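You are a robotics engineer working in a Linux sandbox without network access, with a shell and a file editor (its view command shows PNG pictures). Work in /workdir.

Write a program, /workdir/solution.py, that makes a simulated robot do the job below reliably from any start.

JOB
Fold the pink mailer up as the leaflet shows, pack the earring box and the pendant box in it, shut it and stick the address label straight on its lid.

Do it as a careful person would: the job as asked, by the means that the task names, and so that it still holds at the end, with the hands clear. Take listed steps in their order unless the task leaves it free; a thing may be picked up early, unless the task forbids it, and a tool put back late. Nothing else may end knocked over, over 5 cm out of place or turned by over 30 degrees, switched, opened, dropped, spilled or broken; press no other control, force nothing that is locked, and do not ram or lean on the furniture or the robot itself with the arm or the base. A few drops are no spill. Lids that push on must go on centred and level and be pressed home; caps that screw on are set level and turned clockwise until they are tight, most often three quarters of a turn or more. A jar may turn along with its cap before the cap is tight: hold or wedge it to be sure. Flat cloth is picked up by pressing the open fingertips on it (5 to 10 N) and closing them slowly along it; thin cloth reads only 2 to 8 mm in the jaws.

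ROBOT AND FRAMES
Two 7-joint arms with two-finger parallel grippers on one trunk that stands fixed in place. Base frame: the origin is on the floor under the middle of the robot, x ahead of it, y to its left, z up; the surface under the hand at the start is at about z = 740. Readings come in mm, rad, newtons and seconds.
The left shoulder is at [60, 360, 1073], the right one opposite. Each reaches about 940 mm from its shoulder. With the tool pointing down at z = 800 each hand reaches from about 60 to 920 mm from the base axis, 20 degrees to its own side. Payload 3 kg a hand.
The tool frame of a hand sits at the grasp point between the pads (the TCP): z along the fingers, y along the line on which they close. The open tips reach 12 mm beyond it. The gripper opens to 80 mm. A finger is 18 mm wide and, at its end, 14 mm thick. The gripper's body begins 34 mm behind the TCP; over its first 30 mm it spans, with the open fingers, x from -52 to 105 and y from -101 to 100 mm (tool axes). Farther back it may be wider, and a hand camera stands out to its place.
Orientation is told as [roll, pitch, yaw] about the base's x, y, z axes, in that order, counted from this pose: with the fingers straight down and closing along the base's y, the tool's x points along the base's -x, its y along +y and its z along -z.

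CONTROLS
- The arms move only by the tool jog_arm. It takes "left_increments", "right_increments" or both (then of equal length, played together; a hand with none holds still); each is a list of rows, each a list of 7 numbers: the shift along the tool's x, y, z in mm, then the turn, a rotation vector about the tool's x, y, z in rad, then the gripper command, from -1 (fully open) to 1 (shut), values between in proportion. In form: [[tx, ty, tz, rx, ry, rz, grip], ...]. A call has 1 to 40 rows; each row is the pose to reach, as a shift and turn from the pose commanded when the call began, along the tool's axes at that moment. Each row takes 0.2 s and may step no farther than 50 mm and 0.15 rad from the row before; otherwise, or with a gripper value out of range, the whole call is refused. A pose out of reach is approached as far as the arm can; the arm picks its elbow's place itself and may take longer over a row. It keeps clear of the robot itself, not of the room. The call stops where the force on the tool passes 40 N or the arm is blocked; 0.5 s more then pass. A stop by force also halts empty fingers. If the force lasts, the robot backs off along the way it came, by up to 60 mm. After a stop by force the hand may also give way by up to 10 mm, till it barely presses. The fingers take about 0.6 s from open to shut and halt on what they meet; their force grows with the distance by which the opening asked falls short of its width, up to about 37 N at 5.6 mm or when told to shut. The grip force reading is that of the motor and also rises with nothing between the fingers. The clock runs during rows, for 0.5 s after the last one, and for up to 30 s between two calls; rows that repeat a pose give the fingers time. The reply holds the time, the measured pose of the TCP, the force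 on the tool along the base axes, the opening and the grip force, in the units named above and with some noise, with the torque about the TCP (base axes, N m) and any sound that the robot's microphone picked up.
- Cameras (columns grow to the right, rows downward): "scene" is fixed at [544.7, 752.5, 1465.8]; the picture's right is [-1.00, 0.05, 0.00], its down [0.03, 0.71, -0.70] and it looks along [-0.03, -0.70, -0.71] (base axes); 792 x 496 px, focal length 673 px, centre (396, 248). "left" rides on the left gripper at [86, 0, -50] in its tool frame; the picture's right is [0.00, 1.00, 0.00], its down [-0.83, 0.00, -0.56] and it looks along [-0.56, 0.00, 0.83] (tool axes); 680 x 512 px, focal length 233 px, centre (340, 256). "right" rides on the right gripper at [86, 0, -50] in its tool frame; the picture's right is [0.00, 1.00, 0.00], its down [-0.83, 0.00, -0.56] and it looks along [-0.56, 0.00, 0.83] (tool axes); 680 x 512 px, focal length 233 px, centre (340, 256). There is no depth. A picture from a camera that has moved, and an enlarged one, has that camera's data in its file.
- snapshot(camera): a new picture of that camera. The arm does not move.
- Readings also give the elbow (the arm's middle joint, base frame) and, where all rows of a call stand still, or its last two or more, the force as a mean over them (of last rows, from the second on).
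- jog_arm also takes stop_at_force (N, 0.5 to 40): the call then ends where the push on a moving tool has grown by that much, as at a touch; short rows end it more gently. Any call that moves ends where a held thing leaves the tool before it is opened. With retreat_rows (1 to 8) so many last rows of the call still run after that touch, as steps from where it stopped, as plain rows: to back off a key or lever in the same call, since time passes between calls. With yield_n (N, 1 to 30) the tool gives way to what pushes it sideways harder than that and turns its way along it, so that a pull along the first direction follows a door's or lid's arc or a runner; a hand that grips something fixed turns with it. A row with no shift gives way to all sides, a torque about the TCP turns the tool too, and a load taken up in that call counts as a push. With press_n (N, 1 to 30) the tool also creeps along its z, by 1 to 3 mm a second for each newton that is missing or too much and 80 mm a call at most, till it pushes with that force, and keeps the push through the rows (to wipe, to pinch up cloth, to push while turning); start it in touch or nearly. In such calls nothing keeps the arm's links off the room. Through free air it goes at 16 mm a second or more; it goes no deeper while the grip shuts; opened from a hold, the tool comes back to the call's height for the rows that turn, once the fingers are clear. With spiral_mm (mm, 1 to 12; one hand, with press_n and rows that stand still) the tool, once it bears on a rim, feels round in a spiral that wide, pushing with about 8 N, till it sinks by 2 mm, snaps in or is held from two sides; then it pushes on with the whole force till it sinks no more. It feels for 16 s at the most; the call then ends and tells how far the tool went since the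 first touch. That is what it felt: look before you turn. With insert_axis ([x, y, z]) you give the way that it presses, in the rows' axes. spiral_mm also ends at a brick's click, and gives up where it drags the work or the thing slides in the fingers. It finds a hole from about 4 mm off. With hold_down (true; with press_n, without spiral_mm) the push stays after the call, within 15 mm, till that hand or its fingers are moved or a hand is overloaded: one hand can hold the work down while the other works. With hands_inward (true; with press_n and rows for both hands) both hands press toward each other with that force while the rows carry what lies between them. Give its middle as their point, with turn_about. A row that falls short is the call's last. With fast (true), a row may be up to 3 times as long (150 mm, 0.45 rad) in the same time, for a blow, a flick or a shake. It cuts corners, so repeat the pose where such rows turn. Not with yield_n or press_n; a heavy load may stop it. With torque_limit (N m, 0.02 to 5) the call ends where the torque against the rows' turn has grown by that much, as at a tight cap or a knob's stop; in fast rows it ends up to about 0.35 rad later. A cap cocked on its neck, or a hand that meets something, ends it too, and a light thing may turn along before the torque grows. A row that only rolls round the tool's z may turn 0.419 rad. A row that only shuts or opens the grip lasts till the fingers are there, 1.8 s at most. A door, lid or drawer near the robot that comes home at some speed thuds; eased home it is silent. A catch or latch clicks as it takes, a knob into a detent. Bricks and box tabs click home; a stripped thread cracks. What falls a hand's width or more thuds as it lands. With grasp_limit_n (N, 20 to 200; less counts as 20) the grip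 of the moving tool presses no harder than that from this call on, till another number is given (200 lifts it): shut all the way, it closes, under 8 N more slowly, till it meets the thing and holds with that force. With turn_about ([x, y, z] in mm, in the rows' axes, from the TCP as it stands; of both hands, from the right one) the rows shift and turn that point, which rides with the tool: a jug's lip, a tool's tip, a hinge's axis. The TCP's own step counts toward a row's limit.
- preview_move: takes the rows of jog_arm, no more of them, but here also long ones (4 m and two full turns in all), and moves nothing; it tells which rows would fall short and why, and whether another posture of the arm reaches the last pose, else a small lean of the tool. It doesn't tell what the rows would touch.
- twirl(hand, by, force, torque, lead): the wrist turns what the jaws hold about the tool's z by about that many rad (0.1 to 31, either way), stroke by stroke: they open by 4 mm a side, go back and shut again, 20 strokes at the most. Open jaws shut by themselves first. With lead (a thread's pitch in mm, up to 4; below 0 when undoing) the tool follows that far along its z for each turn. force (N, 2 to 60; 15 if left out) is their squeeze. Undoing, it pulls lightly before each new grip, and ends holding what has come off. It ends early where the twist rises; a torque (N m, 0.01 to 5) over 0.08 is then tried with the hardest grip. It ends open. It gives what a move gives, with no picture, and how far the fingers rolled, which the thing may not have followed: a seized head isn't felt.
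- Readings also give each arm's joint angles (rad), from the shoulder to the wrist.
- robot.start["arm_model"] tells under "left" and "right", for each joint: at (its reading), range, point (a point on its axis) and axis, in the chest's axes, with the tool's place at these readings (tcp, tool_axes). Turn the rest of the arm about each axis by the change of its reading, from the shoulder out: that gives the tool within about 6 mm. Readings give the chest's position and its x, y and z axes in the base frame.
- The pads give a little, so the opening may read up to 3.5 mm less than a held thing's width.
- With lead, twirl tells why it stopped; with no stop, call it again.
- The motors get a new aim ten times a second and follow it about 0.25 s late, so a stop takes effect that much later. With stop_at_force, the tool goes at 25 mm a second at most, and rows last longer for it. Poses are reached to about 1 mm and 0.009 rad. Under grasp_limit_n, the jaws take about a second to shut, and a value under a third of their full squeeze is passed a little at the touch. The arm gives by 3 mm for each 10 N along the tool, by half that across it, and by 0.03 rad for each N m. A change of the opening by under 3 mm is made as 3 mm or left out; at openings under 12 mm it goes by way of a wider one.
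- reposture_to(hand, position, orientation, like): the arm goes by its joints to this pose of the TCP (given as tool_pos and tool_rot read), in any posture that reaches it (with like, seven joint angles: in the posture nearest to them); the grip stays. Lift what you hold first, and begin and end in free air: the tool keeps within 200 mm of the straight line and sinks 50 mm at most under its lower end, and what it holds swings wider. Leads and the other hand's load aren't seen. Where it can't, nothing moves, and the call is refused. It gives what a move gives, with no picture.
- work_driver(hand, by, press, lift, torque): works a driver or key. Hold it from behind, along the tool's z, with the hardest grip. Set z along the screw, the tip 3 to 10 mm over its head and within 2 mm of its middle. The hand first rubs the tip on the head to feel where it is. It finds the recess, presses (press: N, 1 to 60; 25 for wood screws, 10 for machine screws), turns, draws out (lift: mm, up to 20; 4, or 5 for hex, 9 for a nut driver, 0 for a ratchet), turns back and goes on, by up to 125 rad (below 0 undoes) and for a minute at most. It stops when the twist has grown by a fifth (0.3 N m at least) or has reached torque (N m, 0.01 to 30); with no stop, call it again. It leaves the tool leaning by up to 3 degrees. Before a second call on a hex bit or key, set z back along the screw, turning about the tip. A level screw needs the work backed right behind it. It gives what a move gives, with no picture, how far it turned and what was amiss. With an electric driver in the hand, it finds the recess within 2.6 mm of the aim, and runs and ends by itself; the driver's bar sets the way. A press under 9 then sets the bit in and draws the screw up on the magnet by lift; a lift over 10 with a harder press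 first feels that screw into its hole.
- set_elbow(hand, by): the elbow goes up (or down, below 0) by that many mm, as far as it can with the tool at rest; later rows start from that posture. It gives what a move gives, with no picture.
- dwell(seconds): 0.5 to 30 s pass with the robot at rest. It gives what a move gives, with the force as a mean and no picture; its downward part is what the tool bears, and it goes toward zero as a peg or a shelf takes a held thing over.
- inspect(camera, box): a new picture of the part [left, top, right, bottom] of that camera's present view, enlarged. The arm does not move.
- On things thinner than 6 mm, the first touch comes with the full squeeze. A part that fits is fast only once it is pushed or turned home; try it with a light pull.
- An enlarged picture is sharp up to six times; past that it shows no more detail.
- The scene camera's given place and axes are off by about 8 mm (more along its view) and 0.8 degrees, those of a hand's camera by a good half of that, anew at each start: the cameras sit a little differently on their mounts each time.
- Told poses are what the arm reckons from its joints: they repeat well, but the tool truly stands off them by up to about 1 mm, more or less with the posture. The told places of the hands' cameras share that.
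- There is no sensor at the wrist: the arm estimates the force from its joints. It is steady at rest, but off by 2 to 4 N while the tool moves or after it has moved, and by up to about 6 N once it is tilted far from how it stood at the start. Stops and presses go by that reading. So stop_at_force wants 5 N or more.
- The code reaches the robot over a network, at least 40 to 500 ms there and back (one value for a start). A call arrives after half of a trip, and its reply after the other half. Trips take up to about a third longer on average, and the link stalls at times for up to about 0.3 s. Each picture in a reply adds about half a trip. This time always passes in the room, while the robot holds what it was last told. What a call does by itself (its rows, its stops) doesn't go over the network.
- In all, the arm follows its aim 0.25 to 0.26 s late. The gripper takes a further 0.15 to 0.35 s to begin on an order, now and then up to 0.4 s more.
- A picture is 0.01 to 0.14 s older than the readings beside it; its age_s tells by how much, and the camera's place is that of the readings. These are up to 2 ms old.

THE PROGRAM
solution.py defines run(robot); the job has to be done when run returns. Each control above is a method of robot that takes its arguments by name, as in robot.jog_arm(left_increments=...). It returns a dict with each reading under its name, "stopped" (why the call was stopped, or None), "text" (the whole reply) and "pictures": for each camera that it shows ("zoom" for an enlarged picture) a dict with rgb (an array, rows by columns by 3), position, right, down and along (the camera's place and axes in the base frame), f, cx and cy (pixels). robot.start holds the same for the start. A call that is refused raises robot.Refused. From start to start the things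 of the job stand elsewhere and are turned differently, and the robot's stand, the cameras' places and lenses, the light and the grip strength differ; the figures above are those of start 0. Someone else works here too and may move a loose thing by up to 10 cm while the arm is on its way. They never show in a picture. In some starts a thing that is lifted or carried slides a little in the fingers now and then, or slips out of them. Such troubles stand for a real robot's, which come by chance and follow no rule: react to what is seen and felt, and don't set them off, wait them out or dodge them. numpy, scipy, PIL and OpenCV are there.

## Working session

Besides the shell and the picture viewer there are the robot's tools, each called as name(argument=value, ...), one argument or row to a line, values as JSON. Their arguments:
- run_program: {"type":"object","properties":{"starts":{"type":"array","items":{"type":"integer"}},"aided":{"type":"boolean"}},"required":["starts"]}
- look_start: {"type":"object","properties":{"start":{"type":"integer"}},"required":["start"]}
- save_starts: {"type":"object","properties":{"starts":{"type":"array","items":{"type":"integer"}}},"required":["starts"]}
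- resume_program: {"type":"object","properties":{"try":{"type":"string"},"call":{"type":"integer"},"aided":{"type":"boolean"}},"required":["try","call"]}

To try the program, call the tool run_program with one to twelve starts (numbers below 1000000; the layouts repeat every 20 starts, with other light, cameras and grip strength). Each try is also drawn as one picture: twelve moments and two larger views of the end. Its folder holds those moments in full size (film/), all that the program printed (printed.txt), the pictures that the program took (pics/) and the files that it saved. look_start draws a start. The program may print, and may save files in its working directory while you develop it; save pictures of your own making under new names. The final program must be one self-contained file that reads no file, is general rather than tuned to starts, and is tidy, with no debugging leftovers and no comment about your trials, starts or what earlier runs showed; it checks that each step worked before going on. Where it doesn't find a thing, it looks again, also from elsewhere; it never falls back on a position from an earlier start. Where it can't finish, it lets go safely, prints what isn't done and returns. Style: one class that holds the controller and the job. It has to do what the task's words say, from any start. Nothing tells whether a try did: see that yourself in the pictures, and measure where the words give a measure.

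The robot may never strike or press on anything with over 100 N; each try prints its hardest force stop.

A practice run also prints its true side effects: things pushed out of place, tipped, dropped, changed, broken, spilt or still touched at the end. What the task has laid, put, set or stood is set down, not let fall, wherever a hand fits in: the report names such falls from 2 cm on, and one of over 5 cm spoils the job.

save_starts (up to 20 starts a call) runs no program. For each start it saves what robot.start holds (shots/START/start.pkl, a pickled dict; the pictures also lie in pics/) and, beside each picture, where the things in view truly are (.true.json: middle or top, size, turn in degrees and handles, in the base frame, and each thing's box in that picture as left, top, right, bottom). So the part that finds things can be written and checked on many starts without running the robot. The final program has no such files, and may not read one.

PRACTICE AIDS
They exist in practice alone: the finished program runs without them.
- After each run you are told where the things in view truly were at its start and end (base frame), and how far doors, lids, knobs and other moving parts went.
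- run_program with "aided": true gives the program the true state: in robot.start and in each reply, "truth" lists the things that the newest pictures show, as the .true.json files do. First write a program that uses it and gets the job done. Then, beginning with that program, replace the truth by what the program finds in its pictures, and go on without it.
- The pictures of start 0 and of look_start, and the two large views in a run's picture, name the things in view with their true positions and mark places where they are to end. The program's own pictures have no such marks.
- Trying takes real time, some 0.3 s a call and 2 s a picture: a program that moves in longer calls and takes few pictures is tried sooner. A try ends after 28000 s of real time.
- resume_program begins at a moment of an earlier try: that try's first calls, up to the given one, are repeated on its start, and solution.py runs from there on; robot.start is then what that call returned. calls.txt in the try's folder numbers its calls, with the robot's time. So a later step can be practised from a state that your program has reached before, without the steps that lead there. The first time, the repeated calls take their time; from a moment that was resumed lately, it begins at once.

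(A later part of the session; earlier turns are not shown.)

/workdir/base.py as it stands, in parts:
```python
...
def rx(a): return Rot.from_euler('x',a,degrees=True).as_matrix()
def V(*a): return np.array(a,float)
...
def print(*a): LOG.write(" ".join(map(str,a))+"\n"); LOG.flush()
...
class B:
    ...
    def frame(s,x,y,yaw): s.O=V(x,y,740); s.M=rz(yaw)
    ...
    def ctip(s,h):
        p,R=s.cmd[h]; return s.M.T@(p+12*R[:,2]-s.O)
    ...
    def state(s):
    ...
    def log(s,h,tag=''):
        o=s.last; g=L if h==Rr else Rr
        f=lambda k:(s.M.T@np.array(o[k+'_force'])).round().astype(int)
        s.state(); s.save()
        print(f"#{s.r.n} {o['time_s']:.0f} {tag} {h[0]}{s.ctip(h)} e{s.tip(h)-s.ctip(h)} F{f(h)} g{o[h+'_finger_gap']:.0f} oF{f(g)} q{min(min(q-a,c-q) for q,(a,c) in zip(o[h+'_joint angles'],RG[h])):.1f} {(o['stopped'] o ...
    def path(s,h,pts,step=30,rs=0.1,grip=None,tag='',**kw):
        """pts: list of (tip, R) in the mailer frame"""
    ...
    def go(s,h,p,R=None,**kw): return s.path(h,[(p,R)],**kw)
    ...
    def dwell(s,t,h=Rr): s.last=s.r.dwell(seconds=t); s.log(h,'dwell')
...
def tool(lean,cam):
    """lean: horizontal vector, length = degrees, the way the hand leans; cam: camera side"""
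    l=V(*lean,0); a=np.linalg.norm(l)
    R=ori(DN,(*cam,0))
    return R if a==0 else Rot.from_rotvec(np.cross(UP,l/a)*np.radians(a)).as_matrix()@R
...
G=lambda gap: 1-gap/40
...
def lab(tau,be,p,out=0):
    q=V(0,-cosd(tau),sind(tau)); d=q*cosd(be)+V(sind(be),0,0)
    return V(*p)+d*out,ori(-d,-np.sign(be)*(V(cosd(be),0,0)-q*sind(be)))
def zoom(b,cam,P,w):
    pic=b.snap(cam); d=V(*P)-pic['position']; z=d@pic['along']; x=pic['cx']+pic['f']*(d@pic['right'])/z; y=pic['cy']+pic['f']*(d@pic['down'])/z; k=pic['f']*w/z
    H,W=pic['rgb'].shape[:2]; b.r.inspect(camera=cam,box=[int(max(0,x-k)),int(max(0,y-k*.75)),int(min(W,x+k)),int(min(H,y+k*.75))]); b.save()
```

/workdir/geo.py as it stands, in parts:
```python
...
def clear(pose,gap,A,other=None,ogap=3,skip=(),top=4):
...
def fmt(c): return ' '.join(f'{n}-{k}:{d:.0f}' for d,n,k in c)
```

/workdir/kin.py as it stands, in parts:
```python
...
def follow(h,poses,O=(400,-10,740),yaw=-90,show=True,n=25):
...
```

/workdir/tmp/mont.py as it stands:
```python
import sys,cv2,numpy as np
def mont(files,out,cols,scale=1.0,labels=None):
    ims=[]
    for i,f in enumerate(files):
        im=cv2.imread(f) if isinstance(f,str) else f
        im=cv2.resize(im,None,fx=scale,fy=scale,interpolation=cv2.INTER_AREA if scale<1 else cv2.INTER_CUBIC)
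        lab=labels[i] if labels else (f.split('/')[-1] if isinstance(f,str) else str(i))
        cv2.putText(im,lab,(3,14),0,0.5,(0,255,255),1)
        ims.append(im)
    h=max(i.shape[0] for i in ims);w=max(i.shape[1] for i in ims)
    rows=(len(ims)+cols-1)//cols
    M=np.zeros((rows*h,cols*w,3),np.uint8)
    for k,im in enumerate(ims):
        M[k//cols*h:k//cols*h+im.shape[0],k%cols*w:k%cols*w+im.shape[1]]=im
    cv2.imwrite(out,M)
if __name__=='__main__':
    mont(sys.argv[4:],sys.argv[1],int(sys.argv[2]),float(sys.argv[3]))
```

View /workdir/tmp/m.png

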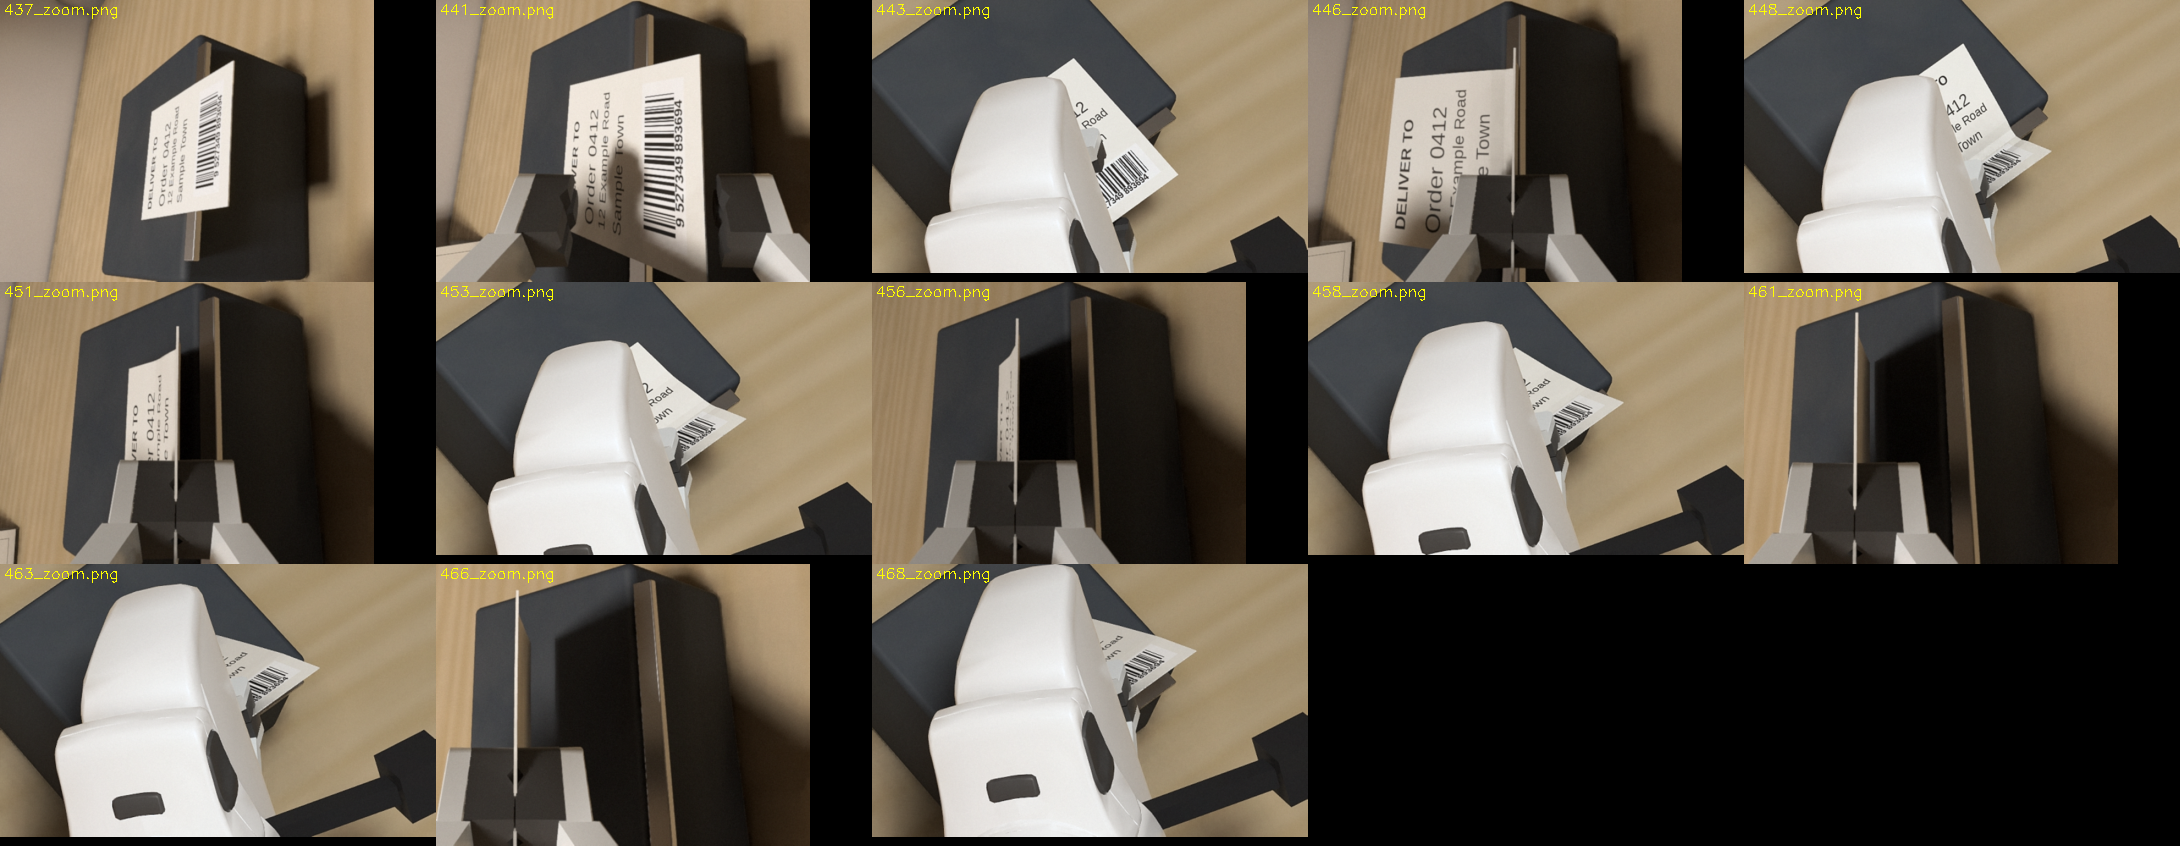

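```bash
cd /workdir; tail -1 runs/049*/log.txt | cut -c1-50; cat > /tmp/x.py <<'E'
def run(robot):
    b=B(robot); D=tool((0,0),(0,-1)); h=Rr
    b.go(h,b.ctip(h)+V(0,0,30)); b.frame(519,32,-90); P=V(519,10,805)
    R=lab(40,-50,(0,0,0))[1]
    def show(t):
        zoom(b,L,P,80); zoom(b,h,P,70); b.state(); x=b.th['address label']; print(t,b.M.T@(V(*x['centre'])-b.O),x['yaw'],x['tilt'],x['foot_top_z'],b.th['pink mailer']['centre'])
    b.go(L,(-40,230,170),rx(-25)@tool((0,0),(0,1)))
    b.go(h,(13,-7,135),R); show('over')
    b.go(h,(13,-7,110),step=3); show('touch')
    b.path(h,[((13,v,z),None) for v,z in ((-13,102),(-18,93),(-21,85),(-22.5,79.5))],step=2,tag='lay'); show('laid')
    b.dwell(2); b.path(h,[(b.ctip(h)+V(0,1.9,2.3),None)]*3,grip=G(6)); b.path(h,[(b.ctip(h)+V(0,3.2,3.8),None)]*3,grip=G(16),tag='open'); show('open')
    for k in range(3):
        b.go(h,b.ctip(h)+V(0,-9,0),step=1.5,tag='pull'); show('pull')
E
./mk 49 414
```

```text
{'name': 'address label', 'centre': [531.0, -325.0
```

resume_program(
  try="049_start17",
  call=414,
  aided=true,
)

```text
start 17: the program ran to its end; ended at 663 s after 5 calls; force stops 0; side effects: order label is still touched; picture: runs/050_start17/film.png
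truly, at the start (base frame, mm): pink mailer middle [478.0, -8.0, 741.0], turned -93.0 degrees; earring box middle [499.0, 317.0, 760.0], turned -87.0 degrees; pink mailer inside top [482.0, -8.0, 743.0], turned -93.0 degrees; pendant box middle [609.0, 323.0, 760.0], turned -87.0 degrees; address label middle [530.0, -325.0, 815.0], turned -87.0 degrees; order board middle [559.0, 320.0, 745.0], turned -87.0 degrees; label feeder middle [573.0, -323.0, 777.0], turned -87.0 degrees; pink mailer right lid wing middle [642.0, -110.0, 741.0], turned to 0.0 degrees (shut 90.0, open 0.0); pink mailer right back ear middle [557.0, -115.0, 741.0], turned to 0.0 degrees (shut 90.0, open 0.0); pink mailer left inner wall middle [486.0, 173.0, 741.0], turned to 0.0 degrees (shut 90.0, open 0.0); pink mailer right inner wall middle [470.0, -189.0, 741.0], turned to 0.0 degrees (shut 90.0, open 0.0); pink mailer right wall top middle [472.0, -156.0, 741.0], turned to 0.0 degrees (shut 90.0, open 0.0); pink mailer right outer wall middle [473.0, -122.0, 741.0], turned to -0.0 degrees (shut 90.0, open 0.0); pink mailer lid middle [645.0, -15.0, 741.0], turned to -0.0 degrees (shut 90.0, open 0.0); pink mailer left wall top middle [485.0, 140.0, 741.0], turned to 0.0 degrees (shut 90.0, open 0.0); pink mailer back wall middle [563.0, -12.0, 741.0], turned to -0.0 degrees (shut 90.0, open 0.0)
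truly, at the end (base frame, mm): pink mailer middle [519.0, 32.0, 741.0], turned -90.0 degrees; address label middle [531.0, -325.0, 890.0], turned -87.0 degrees; label feeder middle [573.0, -323.0, 777.0], turned -87.0 degrees; pink mailer back wall middle [573.0, 33.0, 772.0], turned to 91.0 degrees (shut 90.0, open 0.0); pink mailer left wall top middle [519.0, 113.0, 803.0], turned to 84.0 degrees (shut 90.0, open 0.0); pink mailer lid middle [520.0, 32.0, 800.0], turned to 91.5 degrees (shut 90.0, open 0.0); mailer leaflet middle [972.0, 42.0, 873.0], turned -76.0 degrees; pink mailer left inner wall middle [519.0, 109.0, 773.0], turned to 95.3 degrees (shut 90.0, open 0.0); pink mailer left outer wall middle [519.0, 116.0, 772.0], turned to 89.6 degrees (shut 90.0, open 0.0); pink mailer right wall top middle [519.0, -48.0, 803.0], turned to 79.8 degrees (shut 90.0, open 0.0); pink mailer right inner wall middle [519.0, -44.0, 774.0], turned to 99.4 degrees (shut 90.0, open 0.0); pink mailer right outer wall middle [519.0, -51.0, 772.0], turned to 89.6 degrees (shut 90.0, open 0.0); pink mailer front wall middle [465.0, 32.0, 772.0], turned to 89.3 degrees (shut 90.0, open 0.0); order board middle [559.0, 320.0, 745.0], turned -87.0 degrees
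truly, parts that move: pink mailer right lid wing turns from 90 (shut) to 0 (open) degrees: 0 at the start, 0 to 91.3 on the way, 91.3 at the end; pink mailer right back ear turns from 90 (shut) to 0 (open) degrees: 0 at the start, 0 to 0 on the way, 0 at the end; pink mailer left inner wall turns from 90 (shut) to 0 (open) degrees: 0 at the start, 0 to 95.3 on the way, 95.3 at the end; pink mailer right inner wall turns from 90 (shut) to 0 (open) degrees: 0 at the start, 0 to 99.4 on the way, 99.4 at the end; pink mailer right wall top turns from 90 (shut) to 0 (open) degrees: 0 at the start, 0 to 79.8 on the way, 79.8 at the end; pink mailer right outer wall turns from 90 (shut) to 0 (open) degrees: -0 at the start, -0 to 89.6 on the way, 89.6 at the end; pink mailer lid turns from 90 (shut) to 0 (open) degrees: -0 at the start, -0 to 91.5 on the way, 91.5 at the end; pink mailer left wall top turns from 90 (shut) to 0 (open) degrees: 0 at the start, 0 to 84 on the way, 84 at the end
```

```bash
cd /workdir && ./lg2 ; python3 tmp/mont.py tmp/m.png 4 0.6 runs/050*/pics/*zoom.png
```

```text
/workdir/runs/050_start17/
#415 656 r[ -8. -16. 168.] e[ 1. -0.5 -0.7] F[-3 1 0] g0 oF[ 0 -3 0] q0.3 M=519,32,741,-90,0 l=92 llw=93 rlw=91
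#416 662 l[-55.7 206.2 177.3] e[0. 0. 0.] F[ 1 -2 2] g80 oF[-2 -1 -1] q0.3 M=519,32,741,-90,0 l=92 llw=93 rlw=91 tf=88 left hand out of reach, approached as far as the ar
time_s: 662.5
left_tool_pos: [729.8, 87.7, 928.4]
left_tool_rot: [-0.126, -0.375, -2.81]
left_force: [-2.5, -0.8, 1.7]
left_moment: [0.09, -0.2, 0.13]
left_finger_gap: 79.6
left_finger_force: 0.0
left_joint angles: [0.365, 1.222, -0.077, 0.438, 0.204, 1.854, -2.489]
left_elbow: [365.9, 250.3, 1104.0]
left hand out of reach, approached as far as the arm can: row 30 (row 30: the arm is stretched; short by 12.0 mm and 0.105 rad)
right_tool_pos: [506.7, -309.8, 912.7]
right_tool_rot: [-1.073, 0.515, 0.886]
right_force: [-0.9, 1.6, -0.8]
right_moment: [0.1, 0.04, -0.32]
right_finger_gap: 0.4
right_
```

View /workdir/tmp/m.png

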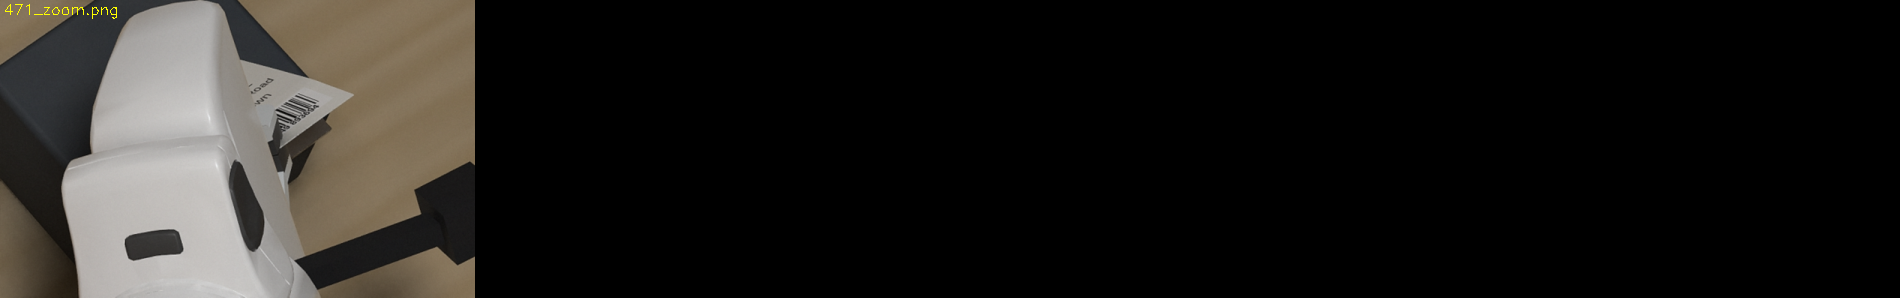

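```bash
cd /workdir && sed -i 's|b.go(L,(-40,230,170),rx(-25)@tool((0,0),(0,1)))|b.go(L,(-190,70,90),rz(-15)@ry(-25)@tool((0,0),(-1,0)))|' /tmp/x.py && ./mk 49 414
```

```text
(no output)
```

resume_program(
  try="049_start17",
  call=414,
  aided=true,
)

```text
start 17: the program crashed; ended at 664 s after 7 calls; force stops 0; side effects: order label is still touched; picture: runs/051_start17/film.png
truly, at the start (base frame, mm): pink mailer middle [478.0, -8.0, 741.0], turned -93.0 degrees; earring box middle [499.0, 317.0, 760.0], turned -87.0 degrees; pink mailer inside top [482.0, -8.0, 743.0], turned -93.0 degrees; pendant box middle [609.0, 323.0, 760.0], turned -87.0 degrees; address label middle [530.0, -325.0, 815.0], turned -87.0 degrees; order board middle [559.0, 320.0, 745.0], turned -87.0 degrees; label feeder middle [573.0, -323.0, 777.0], turned -87.0 degrees; pink mailer right lid wing middle [642.0, -110.0, 741.0], turned to 0.0 degrees (shut 90.0, open 0.0); pink mailer right back ear middle [557.0, -115.0, 741.0], turned to 0.0 degrees (shut 90.0, open 0.0); pink mailer left inner wall middle [486.0, 173.0, 741.0], turned to 0.0 degrees (shut 90.0, open 0.0); pink mailer right inner wall middle [470.0, -189.0, 741.0], turned to 0.0 degrees (shut 90.0, open 0.0); pink mailer right wall top middle [472.0, -156.0, 741.0], turned to 0.0 degrees (shut 90.0, open 0.0); pink mailer right outer wall middle [473.0, -122.0, 741.0], turned to -0.0 degrees (shut 90.0, open 0.0); pink mailer lid middle [645.0, -15.0, 741.0], turned to -0.0 degrees (shut 90.0, open 0.0); pink mailer left wall top middle [485.0, 140.0, 741.0], turned to 0.0 degrees (shut 90.0, open 0.0); pink mailer back wall middle [563.0, -12.0, 741.0], turned to -0.0 degrees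 (shut 90.0, open 0.0)
truly, at the end (base frame, mm): address label middle [530.0, 11.0, 857.0], turned -90.0 degrees; pink mailer lid middle [520.0, 32.0, 800.0], turned to 91.5 degrees (shut 90.0, open 0.0); pink mailer right wall top middle [519.0, -48.0, 803.0], turned to 79.8 degrees (shut 90.0, open 0.0); pink mailer left wall top middle [519.0, 113.0, 803.0], turned to 84.0 degrees (shut 90.0, open 0.0); pink mailer tuck flap middle [468.0, 32.0, 771.0], turned to 88.1 degrees (shut 90.0, open 0.0); pink mailer front wall middle [465.0, 32.0, 772.0], turned to 89.3 degrees (shut 90.0, open 0.0); pink mailer right lid wing middle [520.0, -39.0, 778.0], turned to 91.3 degrees (shut 90.0, open 0.0); pink mailer back wall middle [573.0, 33.0, 772.0], turned to 91.0 degrees (shut 90.0, open 0.0); pink mailer right inner wall middle [519.0, -44.0, 774.0], turned to 99.4 degrees (shut 90.0, open 0.0); pink mailer right front ear middle [489.0, -48.0, 771.0], turned to 89.5 degrees (shut 90.0, open 0.0); pink mailer left inner wall middle [519.0, 109.0, 773.0], turned to 95.3 degrees (shut 90.0, open 0.0); pink mailer right outer wall middle [519.0, -51.0, 772.0], turned to 89.6 degrees (shut 90.0, open 0.0); order board middle [559.0, 320.0, 745.0], turned -87.0 degrees; pink mailer left outer wall middle [519.0, 116.0, 772.0], turned to 89.6 degrees (shut 90.0, open 0.0); label feeder middle [573.0, -323.0, 777.0], turned -87.0 degrees; black jar lid middle [660.0, 590.0, 747.0], turned 90.0 degrees
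truly, parts that move: pink mailer right lid wing turns from 90 (shut) to 0 (open) degrees: 0 at the start, 0 to 91.3 on the way, 91.3 at the end; pink mailer right back ear turns from 90 (shut) to 0 (open) degrees: 0 at the start, 0 to 0 on the way, 0 at the end; pink mailer left inner wall turns from 90 (shut) to 0 (open) degrees: 0 at the start, 0 to 95.3 on the way, 95.3 at the end; pink mailer right inner wall turns from 90 (shut) to 0 (open) degrees: 0 at the start, 0 to 99.4 on the way, 99.4 at the end; pink mailer right wall top turns from 90 (shut) to 0 (open) degrees: 0 at the start, 0 to 79.8 on the way, 79.8 at the end; pink mailer right outer wall turns from 90 (shut) to 0 (open) degrees: -0 at the start, -0 to 89.6 on the way, 89.6 at the end; pink mailer lid turns from 90 (shut) to 0 (open) degrees: -0 at the start, -0 to 91.5 on the way, 91.5 at the end; pink mailer left wall top turns from 90 (shut) to 0 (open) degrees: 0 at the start, 0 to 84 on the way, 84 at the end
Traceback (most recent call last):
  File "solution.py", line 375, in run
    try: run0(robot)
         ~~~~^^^^^^^
  File "solution.py", line 367, in run0
    b.go(h,(13,-7,135),R); show('over')
                           ~~~~^^^^^^^^
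  File "solution.py", line 365, in show
    zoom(b,L,P,80); zoom(b,h,P,70); b.state(); x=b.th['address label']; print(t,b.M.T@(V(*x['centre'])-b.O),x['yaw'],x['tilt'],x['foot_top_z'],b.th['pink mailer']['centre'])
                                                                                                                                               ~~~~^^^^^^^^^^^^^^^
KeyError: 'pink mailer'
```

```bash
cd /workdir && ./lg2 | head -40; python3 tmp/mont.py tmp/m.png 4 0.6 runs/051*/pics/*zoom.png
```

```text
/workdir/runs/051_start17/
#415 656 r[ -8. -16. 168.] e[ 1. -0.5 -0.7] F[-3 1 0] g0 oF[ 0 -3 0] q0.3 l=92 llw=93 tf=88
#416 660 l[-190. 70. 90.] e[ 0.6 -0.5 0.6] F[ 0 -3 2] g80 oF[-2 0 0] q0.9 l=92 llw=93 tf=88
#417 663 r[ 13. -7. 135.] e[ 0.3 -0. -0.6] F[-1 0 0] g0 oF[ 1 -2 2] q0.4 l=92 llw=93 tf=88
```

View /workdir/tmp/m.png

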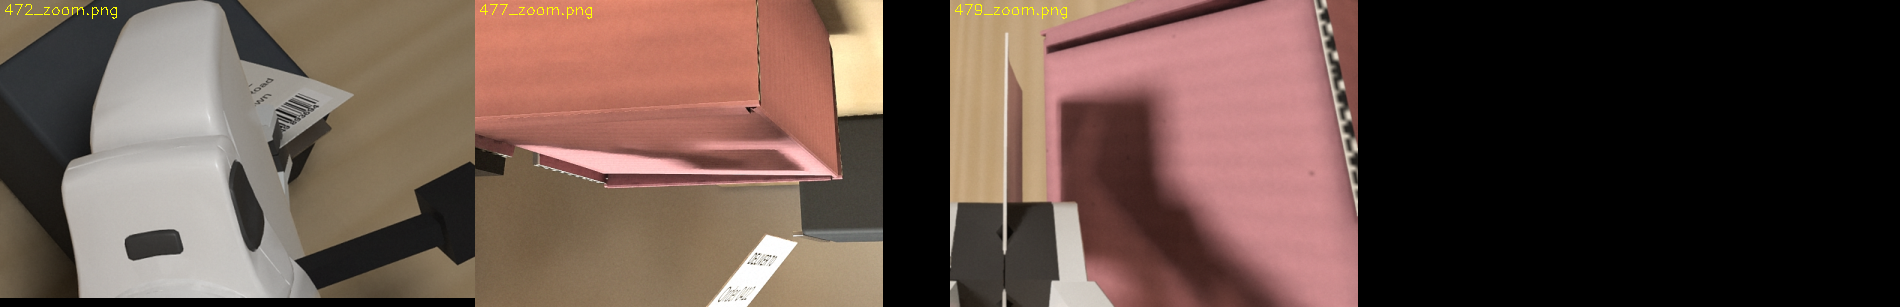

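```bash
cd /workdir && cat > /tmp/x.py <<'E'
def run(robot):
    b=B(robot); D=tool((0,0),(0,-1)); h=Rr
    P=V(519,10,815)
    R=lab(40,-50,(0,0,0))[1]
    def show(t):
        zoom(b,L,P,80); zoom(b,h,P,70); b.state(); x=b.th.get('address label'); print(t,b.M.T@(V(*x['centre'])-b.O),x['yaw'],x['tilt'],x['foot_top_z'])
    b.go(L,(-190,70,110))
    b.go(h,(13,-7,110),step=3); show('touch')
    b.path(h,[((13,v,z),None) for v,z in ((-13,102),(-18,93),(-21,85),(-22.5,79.5))],step=2,tag='lay'); show('laid')
    b.dwell(2); b.path(h,[(b.ctip(h)+V(0,1.9,2.3),None)]*3,grip=G(6)); b.path(h,[(b.ctip(h)+V(0,3.2,3.8),None)]*3,grip=G(16),tag='open'); show('open')
    for k in range(3):
        b.go(h,b.ctip(h)+V(0,-9,0),step=1.5,tag='pull'); show('pull')
E
./mk 51 417
```

```text
(no output)
```

resume_program(
  try="051_start17",
  call=417,
  aided=true,
)

```text
start 17: the program ran to its end; ended at 684 s after 33 calls; force stops 0; side effects: order label is still touched; picture: runs/052_start17/film.png
truly, at the start (base frame, mm): pink mailer middle [478.0, -8.0, 741.0], turned -93.0 degrees; earring box middle [499.0, 317.0, 760.0], turned -87.0 degrees; pink mailer inside top [482.0, -8.0, 743.0], turned -93.0 degrees; pendant box middle [609.0, 323.0, 760.0], turned -87.0 degrees; address label middle [530.0, -325.0, 815.0], turned -87.0 degrees; order board middle [559.0, 320.0, 745.0], turned -87.0 degrees; label feeder middle [573.0, -323.0, 777.0], turned -87.0 degrees; pink mailer right lid wing middle [642.0, -110.0, 741.0], turned to 0.0 degrees (shut 90.0, open 0.0); pink mailer right back ear middle [557.0, -115.0, 741.0], turned to 0.0 degrees (shut 90.0, open 0.0); pink mailer left inner wall middle [486.0, 173.0, 741.0], turned to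 0.0 degrees (shut 90.0, open 0.0); pink mailer right inner wall middle [470.0, -189.0, 741.0], turned to 0.0 degrees (shut 90.0, open 0.0); pink mailer right wall top middle [472.0, -156.0, 741.0], turned to 0.0 degrees (shut 90.0, open 0.0); pink mailer right outer wall middle [473.0, -122.0, 741.0], turned to -0.0 degrees (shut 90.0, open 0.0); pink mailer lid middle [645.0, -15.0, 741.0], turned to -0.0 degrees (shut 90.0, open 0.0); pink mailer left wall top middle [485.0, 140.0, 741.0], turned to 0.0 degrees (shut 90.0, open 0.0); pink mailer back wall middle [563.0, -12.0, 741.0], turned to -0.0 degrees (shut 90.0, open 0.0)
truly, at the end (base frame, mm): address label middle [499.0, 15.0, 821.0], turned -93.0 degrees; pink mailer lid middle [499.0, 37.0, 800.0], turned to 91.4 degrees (shut 90.0, open 0.0); pink mailer tuck flap middle [447.0, 39.0, 771.0], turned to 88.2 degrees (shut 90.0, open 0.0); pink mailer front wall middle [444.0, 39.0, 772.0], turned to 89.4 degrees (shut 90.0, open 0.0); pink mailer right wall top middle [495.0, -43.0, 803.0], turned to 79.8 degrees (shut 90.0, open 0.0); pink mailer right lid wing middle [496.0, -34.0, 778.0], turned to 91.3 degrees (shut 90.0, open 0.0); pink mailer right inner wall middle [495.0, -39.0, 774.0], turned to 99.4 degrees (shut 90.0, open 0.0); pink mailer right outer wall middle [495.0, -46.0, 772.0], turned to 89.6 degrees (shut 90.0, open 0.0); pink mailer left wall top middle [502.0, 117.0, 803.0], turned to 84.0 degrees (shut 90.0, open 0.0); pink mailer back wall middle [552.0, 35.0, 772.0], turned to 91.0 degrees (shut 90.0, open 0.0); pink mailer left inner wall middle [502.0, 113.0, 773.0], turned to 95.3 degrees (shut 90.0, open 0.0); pink mailer left outer wall middle [502.0, 121.0, 772.0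], turned to 89.6 degrees (shut 90.0, open 0.0); order board middle [559.0, 320.0, 745.0], turned -87.0 degrees; label feeder middle [573.0, -323.0, 777.0], turned -87.0 degrees; black jar lid middle [660.0, 590.0, 747.0], turned 90.0 degrees; polish jar middle [760.0, 590.0, 766.0], turned -90.0 degrees
truly, parts that move: pink mailer right lid wing turns from 90 (shut) to 0 (open) degrees: 0 at the start, 0 to 91.3 on the way, 91.3 at the end; pink mailer right back ear turns from 90 (shut) to 0 (open) degrees: 0 at the start, 0 to 0 on the way, 0 at the end; pink mailer left inner wall turns from 90 (shut) to 0 (open) degrees: 0 at the start, 0 to 95.3 on the way, 95.3 at the end; pink mailer right inner wall turns from 90 (shut) to 0 (open) degrees: 0 at the start, 0 to 99.4 on the way, 99.4 at the end; pink mailer right wall top turns from 90 (shut) to 0 (open) degrees: 0 at the start, 0 to 79.8 on the way, 79.8 at the end; pink mailer right outer wall turns from 90 (shut) to 0 (open) degrees: -0 at the start, -0 to 89.6 on the way, 89.6 at the end; pink mailer lid turns from 90 (shut) to 0 (open) degrees: -0 at the start, -0 to 91.5 on the way, 91.4 at the end; pink mailer left wall top turns from 90 (shut) to 0 (open) degrees: 0 at the start, 0 to 84 on the way, 84 at the end
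```

```bash
cd /workdir && ./lg2 | head -40; python3 tmp/mont.py tmp/m.png 4 0.6 runs/052*/pics/*zoom.png
```

```text
/workdir/runs/052_start17/
#418 664 l[-190. 70. 110.] e[ 0.6 0.1 -0.4] F[ 1 -4 1] g80 oF[-3 -1 0] q0.9 l=92 llw=93 tf=88
#419 666 r[ 13. -7. 110.] e[ 0. -0.3 0.4] F[-2 0 1] g0 oF[ 2 -3 1] q0.4 l=92 llw=93 tf=88
touch [21. 11. 93.] -90.0 44 [805.0, 860.0]
#424 671 lay r[ 13. -22.5 79.5] e[ 0.3 0.5 -0.1] F[-2 0 0] g0 oF[ 2 -3 1] q0.4 l=92 rlw=91 tf=88
laid [21. 3. 76.] -90.0 16 [803.0, 829.0]
#429 674 dwell r[ 13. -22.5 79.5] e[0.3 0.5 0.1] F[-2 0 0] g0 oF[ 2 -3 1] q0.4 l=92 rlw=91 tf=88
#430 676 r[ 13. -20.6 81.8] e[0.5 0.1 0.5] F[-3 0 -1] g7 oF[ 2 -3 1] q0.4 l=92 rlw=91 tf=88
#431 677 open r[ 13. -17.4 85.6] e[ 0.4 -0.6 0.2] F[-2 0 -1] g16 oF[ 2 -3 1] q0.4 l=92 rlw=91 tf=88
open [21. 3. 77.] -90.0 23 [803.0, 830.0]
#436 679 pull r[ 13. -26.4 85.6] e[ 0.8 -0.3 -0.2] F[-1 2 0] g16 oF[ 2 -3 1] q0.4 l=91 rlw=91 tf=88
pull [19. -4. 80.] -91.0 25 [803.0, 837.0]
#441 681 pull r[ 13. -35.4 85.6] e[ 0.5 0.1 -0.2] F[-2 1 0] g16 oF[ 1 -3 1] q0.4 l=91 rlw=91 tf=88
pull [ 17. -12. 81.] -93.0 27 [803.0, 839.0]
#446 683 pull r[ 13. -44.4 85.6] e[ 1.1 0.2 -0.4] F[-2 1 0] g16 oF[ 1 -3 0] q0.4 l=91 rlw=91 tf=88
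pull [ 17. -20. 81.] -93.0 25 [803.0, 838.0]
```

View /workdir/tmp/m.png

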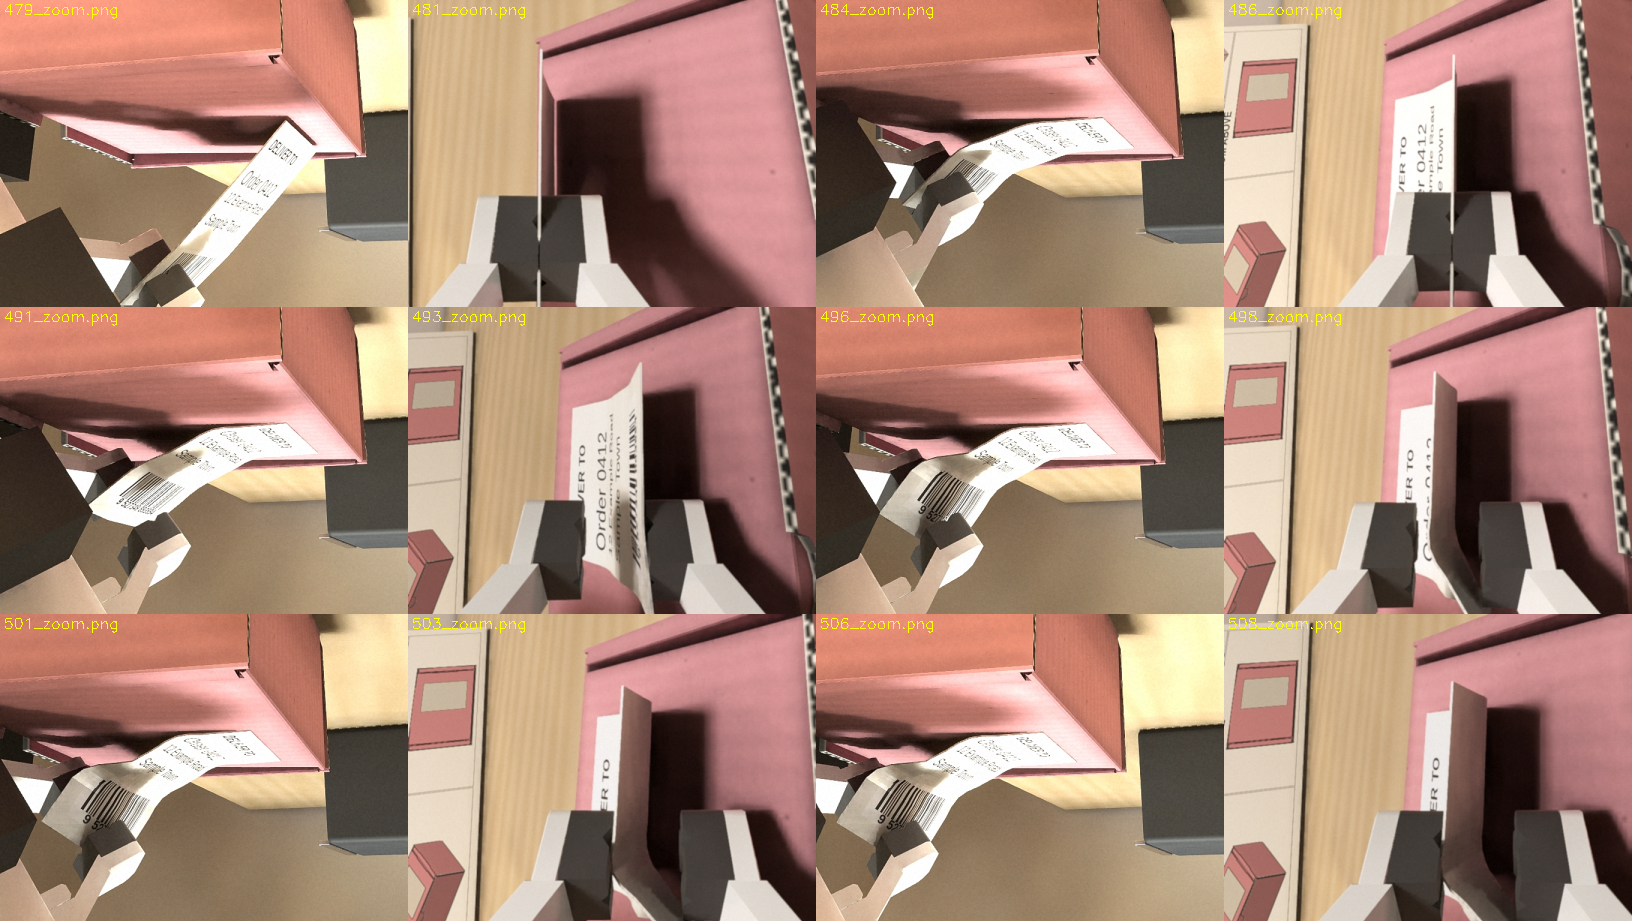

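```bash
cd /workdir && cat > /tmp/k.py <<'E'
from geo import *
A0=dict(fw=90,bw=90,lfe=90,rfe=90,lbe=90,rbe=90,low=90,row=90,lwt=82,rwt=82,liw=98,riw=98,rlw=92,llw=92,l=91,tf=89)
Rp=lab(40,-50,(13,-22,79))
for lean,cam in (((0,20),(0,1)),((0,25),(-1,0)),((10,20),(-1,1)),((15,15),(0,1)),((15,10),(1,1)),((0,30),(0,1))):
    p=(V(21,28,63),tool(lean,cam))
    print(lean,cam,fmt(clear(p,0,A0,Rp,16,skip=('l',))),np.round(follow(L,[p],(520,30,740),show=False),2))
E
./k
```

```text
(0, 20) (0, 1) body-other body:10 f1-bw:14 f2-bw:14 black-other body:17 [0.99]
(0, 25) (-1, 0) f1-bw:8 body-other body:9 body-other k2:13 k1-bw:15 [0.97]
(10, 20) (-1, 1) body-other body:-20 f1-bw:7 body-other k2:11 k1-bw:15 [0.96]
(15, 15) (0, 1) body-other body:0 f1-bw:14 f2-bw:15 k1-bw:18 [0.96]
(15, 10) (1, 1) f2-bw:8 f1-bw:18 black-other body:19 black-other k2:20 [0.69]
(0, 30) (0, 1) f1-bw:12 f2-bw:12 k1-bw:18 k2-bw:18 [0.89]
```

```bash
cd /workdir && cat > /tmp/x.py <<'E'
def run(robot):
    b=B(robot); D=tool((0,0),(0,-1)); h=Rr
    P=V(519,10,815)
    def show(t):
        zoom(b,h,P,70); b.state(); x=b.th.get('address label'); print(t,b.M.T@(V(*x['centre'])-b.O),x['yaw'],x['tilt'],x['foot_top_z'])
    R=tool((0,26),(0,1))
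    b.path(L,[((-150,130,170),R),((21,60,130),R),((21,23,74),R)],grip=1); b.go(L,(21,23,62.5),step=1.5,tag='press'); show('press')
    t=b.ctip(h); b.path(h,[(t+V(0,3.2,3.8),None)]*3,grip=G(16),tag='open'); show('open')
    for k in range(4):
        b.go(h,b.ctip(h)+V(-2,-7,0),step=1.5,tag='pull'); show('pull')
    b.go(h,b.ctip(h)+V(-10,-20,15),step=5); b.go(h,(0,-120,200)); show('free')
    b.go(h,(250,0,260),D)
    b.go(L,(21,23,80),step=5); R=tool((0,0),(0,1))
    for v in (12,-4,-18,-31):
        b.go(L,(21,v,80),R); b.go(L,(21,v,66),step=5); b.go(L,(21,v,58),step=1.5,tag='dab'); b.go(L,(21,v,80),step=8); zoom(b,L,P,70); b.state(); x=b.th.get('address label'); print(b.M.T@(V(*x['centre'])-b.O),x['yaw'],x['tilt'],x['foot_top_z'])
    b.go(L,(21,-40,200)); zoom(b,L,P,110); b.go(L,(-250,0,260),D); zoom(b,'scene',P,110); b.log(L)
E
./mk 52 429
```

```text
(no output)
```

resume_program(
  try="052_start17",
  call=429,
  aided=true,
)

```text
start 17: the program ran to its end; ended at 696 s after 27 calls; force stops 0; side effects: order label is still touched; picture: runs/053_start17/film.png
truly, at the start (base frame, mm): pink mailer middle [478.0, -8.0, 741.0], turned -93.0 degrees; earring box middle [499.0, 317.0, 760.0], turned -87.0 degrees; pink mailer inside top [482.0, -8.0, 743.0], turned -93.0 degrees; pendant box middle [609.0, 323.0, 760.0], turned -87.0 degrees; address label middle [530.0, -325.0, 815.0], turned -87.0 degrees; order board middle [559.0, 320.0, 745.0], turned -87.0 degrees; label feeder middle [573.0, -323.0, 777.0], turned -87.0 degrees; pink mailer right lid wing middle [642.0, -110.0, 741.0], turned to 0.0 degrees (shut 90.0, open 0.0); pink mailer right back ear middle [557.0, -115.0, 741.0], turned to 0.0 degrees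 (shut 90.0, open 0.0); pink mailer left inner wall middle [486.0, 173.0, 741.0], turned to 0.0 degrees (shut 90.0, open 0.0); pink mailer right inner wall middle [470.0, -189.0, 741.0], turned to 0.0 degrees (shut 90.0, open 0.0); pink mailer right wall top middle [472.0, -156.0, 741.0], turned to 0.0 degrees (shut 90.0, open 0.0); pink mailer right outer wall middle [473.0, -122.0, 741.0], turned to -0.0 degrees (shut 90.0, open 0.0); pink mailer lid middle [645.0, -15.0, 741.0], turned to -0.0 degrees (shut 90.0, open 0.0); pink mailer left wall top middle [485.0, 140.0, 741.0], turned to 0.0 degrees (shut 90.0, open 0.0); pink mailer back wall middle [563.0, -12.0, 741.0], turned to -0.0 degrees (shut 90.0, open 0.0)
truly, at the end (base frame, mm): pink mailer middle [520.0, 32.0, 742.0], turned -90.0 degrees; address label middle [519.0, 10.0, 803.0], turned -90.0 degrees; pink mailer lid middle [520.0, 32.0, 800.0], turned to 91.5 degrees (shut 90.0, open 0.0); pink mailer back wall middle [573.0, 32.0, 772.0], turned to 91.0 degrees (shut 90.0, open 0.0); pink mailer right wall top middle [520.0, -48.0, 803.0], turned to 79.8 degrees (shut 90.0, open 0.0); pink mailer right lid wing middle [521.0, -39.0, 778.0], turned to 91.3 degrees (shut 90.0, open 0.0); pink mailer right inner wall middle [520.0, -44.0, 774.0], turned to 99.4 degrees (shut 90.0, open 0.0); pink mailer right outer wall middle [520.0, -51.0, 772.0], turned to 89.6 degrees (shut 90.0, open 0.0); pink mailer tuck flap middle [469.0, 32.0, 771.0], turned to 88.1 degrees (shut 90.0, open 0.0); pink mailer right front ear middle [489.0, -48.0, 771.0], turned to 89.5 degrees (shut 90.0, open 0.0); pink mailer front wall middle [466.0, 32.0, 772.0], turned to 89.4 degrees (shut 90.0, open 0.0); pink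 mailer left wall top middle [520.0, 112.0, 803.0], turned to 84.0 degrees (shut 90.0, open 0.0); pink mailer left inner wall middle [520.0, 109.0, 773.0], turned to 95.3 degrees (shut 90.0, open 0.0); pink mailer left outer wall middle [520.0, 116.0, 772.0], turned to 89.6 degrees (shut 90.0, open 0.0); order board middle [559.0, 320.0, 745.0], turned -87.0 degrees; label feeder middle [573.0, -323.0, 777.0], turned -87.0 degrees
truly, parts that move: pink mailer right lid wing turns from 90 (shut) to 0 (open) degrees: 0 at the start, 0 to 91.3 on the way, 91.3 at the end; pink mailer right back ear turns from 90 (shut) to 0 (open) degrees: 0 at the start, 0 to 0 on the way, 0 at the end; pink mailer left inner wall turns from 90 (shut) to 0 (open) degrees: 0 at the start, 0 to 95.3 on the way, 95.3 at the end; pink mailer right inner wall turns from 90 (shut) to 0 (open) degrees: 0 at the start, 0 to 99.4 on the way, 99.4 at the end; pink mailer right wall top turns from 90 (shut) to 0 (open) degrees: 0 at the start, 0 to 79.8 on the way, 79.8 at the end; pink mailer right outer wall turns from 90 (shut) to 0 (open) degrees: -0 at the start, -0 to 89.6 on the way, 89.6 at the end; pink mailer lid turns from 90 (shut) to 0 (open) degrees: -0 at the start, -0 to 91.5 on the way, 91.5 at the end; pink mailer left wall top turns from 90 (shut) to 0 (open) degrees: 0 at the start, 0 to 84 on the way, 84 at the end
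```

```bash
cd /workdir && ./lg2 110 | grep -v '^#[0-9]* [0-9]* [lr]\[' | head -40; python3 tmp/mont.py tmp/m.png 5 0.55 runs/053*/pics/*zoom.png
```

```text
/workdir/runs/053_start17/
#431 682 press l[21. 23. 62.5] e[ 0.4 -0.2 5.1] F[-2 -8 16] g0 oF[-2 3 -1] q0.8 l=92 llw=93 tf=88
press [21. 3. 76.] -90.0 20 [802.0, 829.0]
#434 684 open r[ 13. -19.3 83.3] e[ 0.6 -0.6 0.2] F[-2 1 -1] g16 oF[-2 -7 16] q0.4 l=92 llw=93 rlw=91 tf=88
open [21. 2. 74.] -90.0 20 [802.0, 826.0]
#437 685 pull r[ 11. -26.3 83.3] e[ 0.6 -0.7 0.3] F[-2 1 -1] g16 oF[-1 -7 15] q0.4 l=92 llw=93 rlw=91 tf=88
pull [21. 2. 72.] -90.0 15 [802.0, 822.0]
#440 687 pull r[ 9. -33.3 83.3] e[ 0.1 -0.4 -0.2] F[-3 1 -1] g16 oF[-1 -7 16] q0.4 l=92 llw=93 rlw=91 tf=88
pull [22. 1. 70.] -90.0 11 [802.0, 817.0]
#443 689 pull r[ 7. -40.3 83.3] e[ 0. -0.1 0.5] F[-2 1 0] g16 oF[-1 -6 15] q0.4 l=92 llw=93 rlw=91 tf=88
pull [22. -0. 63.] -90.0 3 [802.0, 804.0]
#446 691 pull r[ 5. -47.3 83.3] e[ 0.1 -0.5 -0. ] F[-1 1 -1] g16 oF[-1 -6 15] q0.4 l=92 llw=93 rlw=91 tf=88
pull [22. -0. 63.] -90.0 3 [802.0, 804.0]
free [22. -0. 63.] -90.0 3 [802.0, 804.0]
time_s: 695.9
left_tool_pos: [547.5, 10.3, 818.4]
left_tool_rot: [0.002, -0.45, 3.14]
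left_force: [-6.4, 0.8, 15.3]
left_moment: [0.27, -0.44, 0.08]
left_finger_gap: 0.0
left_finger_force: 35.2
left_joint angles: [0.709, 0.723, -0.18, 1.655, 0.375, 1.197, -2.805]
left_elbow: [274.0, 195.2, 1256.2]
right_tool_pos: [424.4, -23.9, 961.8]
right_tool_rot: [-0.84, 0.217, 0.759]
right_force: [0.0, 1.8, 0.2]
right_moment: [0.01, 0.12, -0.38]
right_finger_gap: 16.4
right_finger_force: 0.1
right_joint angles: [-0.822, -1.021, 1.7, 2.206, 0.213, 1.059, -0.168]
right_elbow: [-67.2, -103.3, 1229.1]
right h
```

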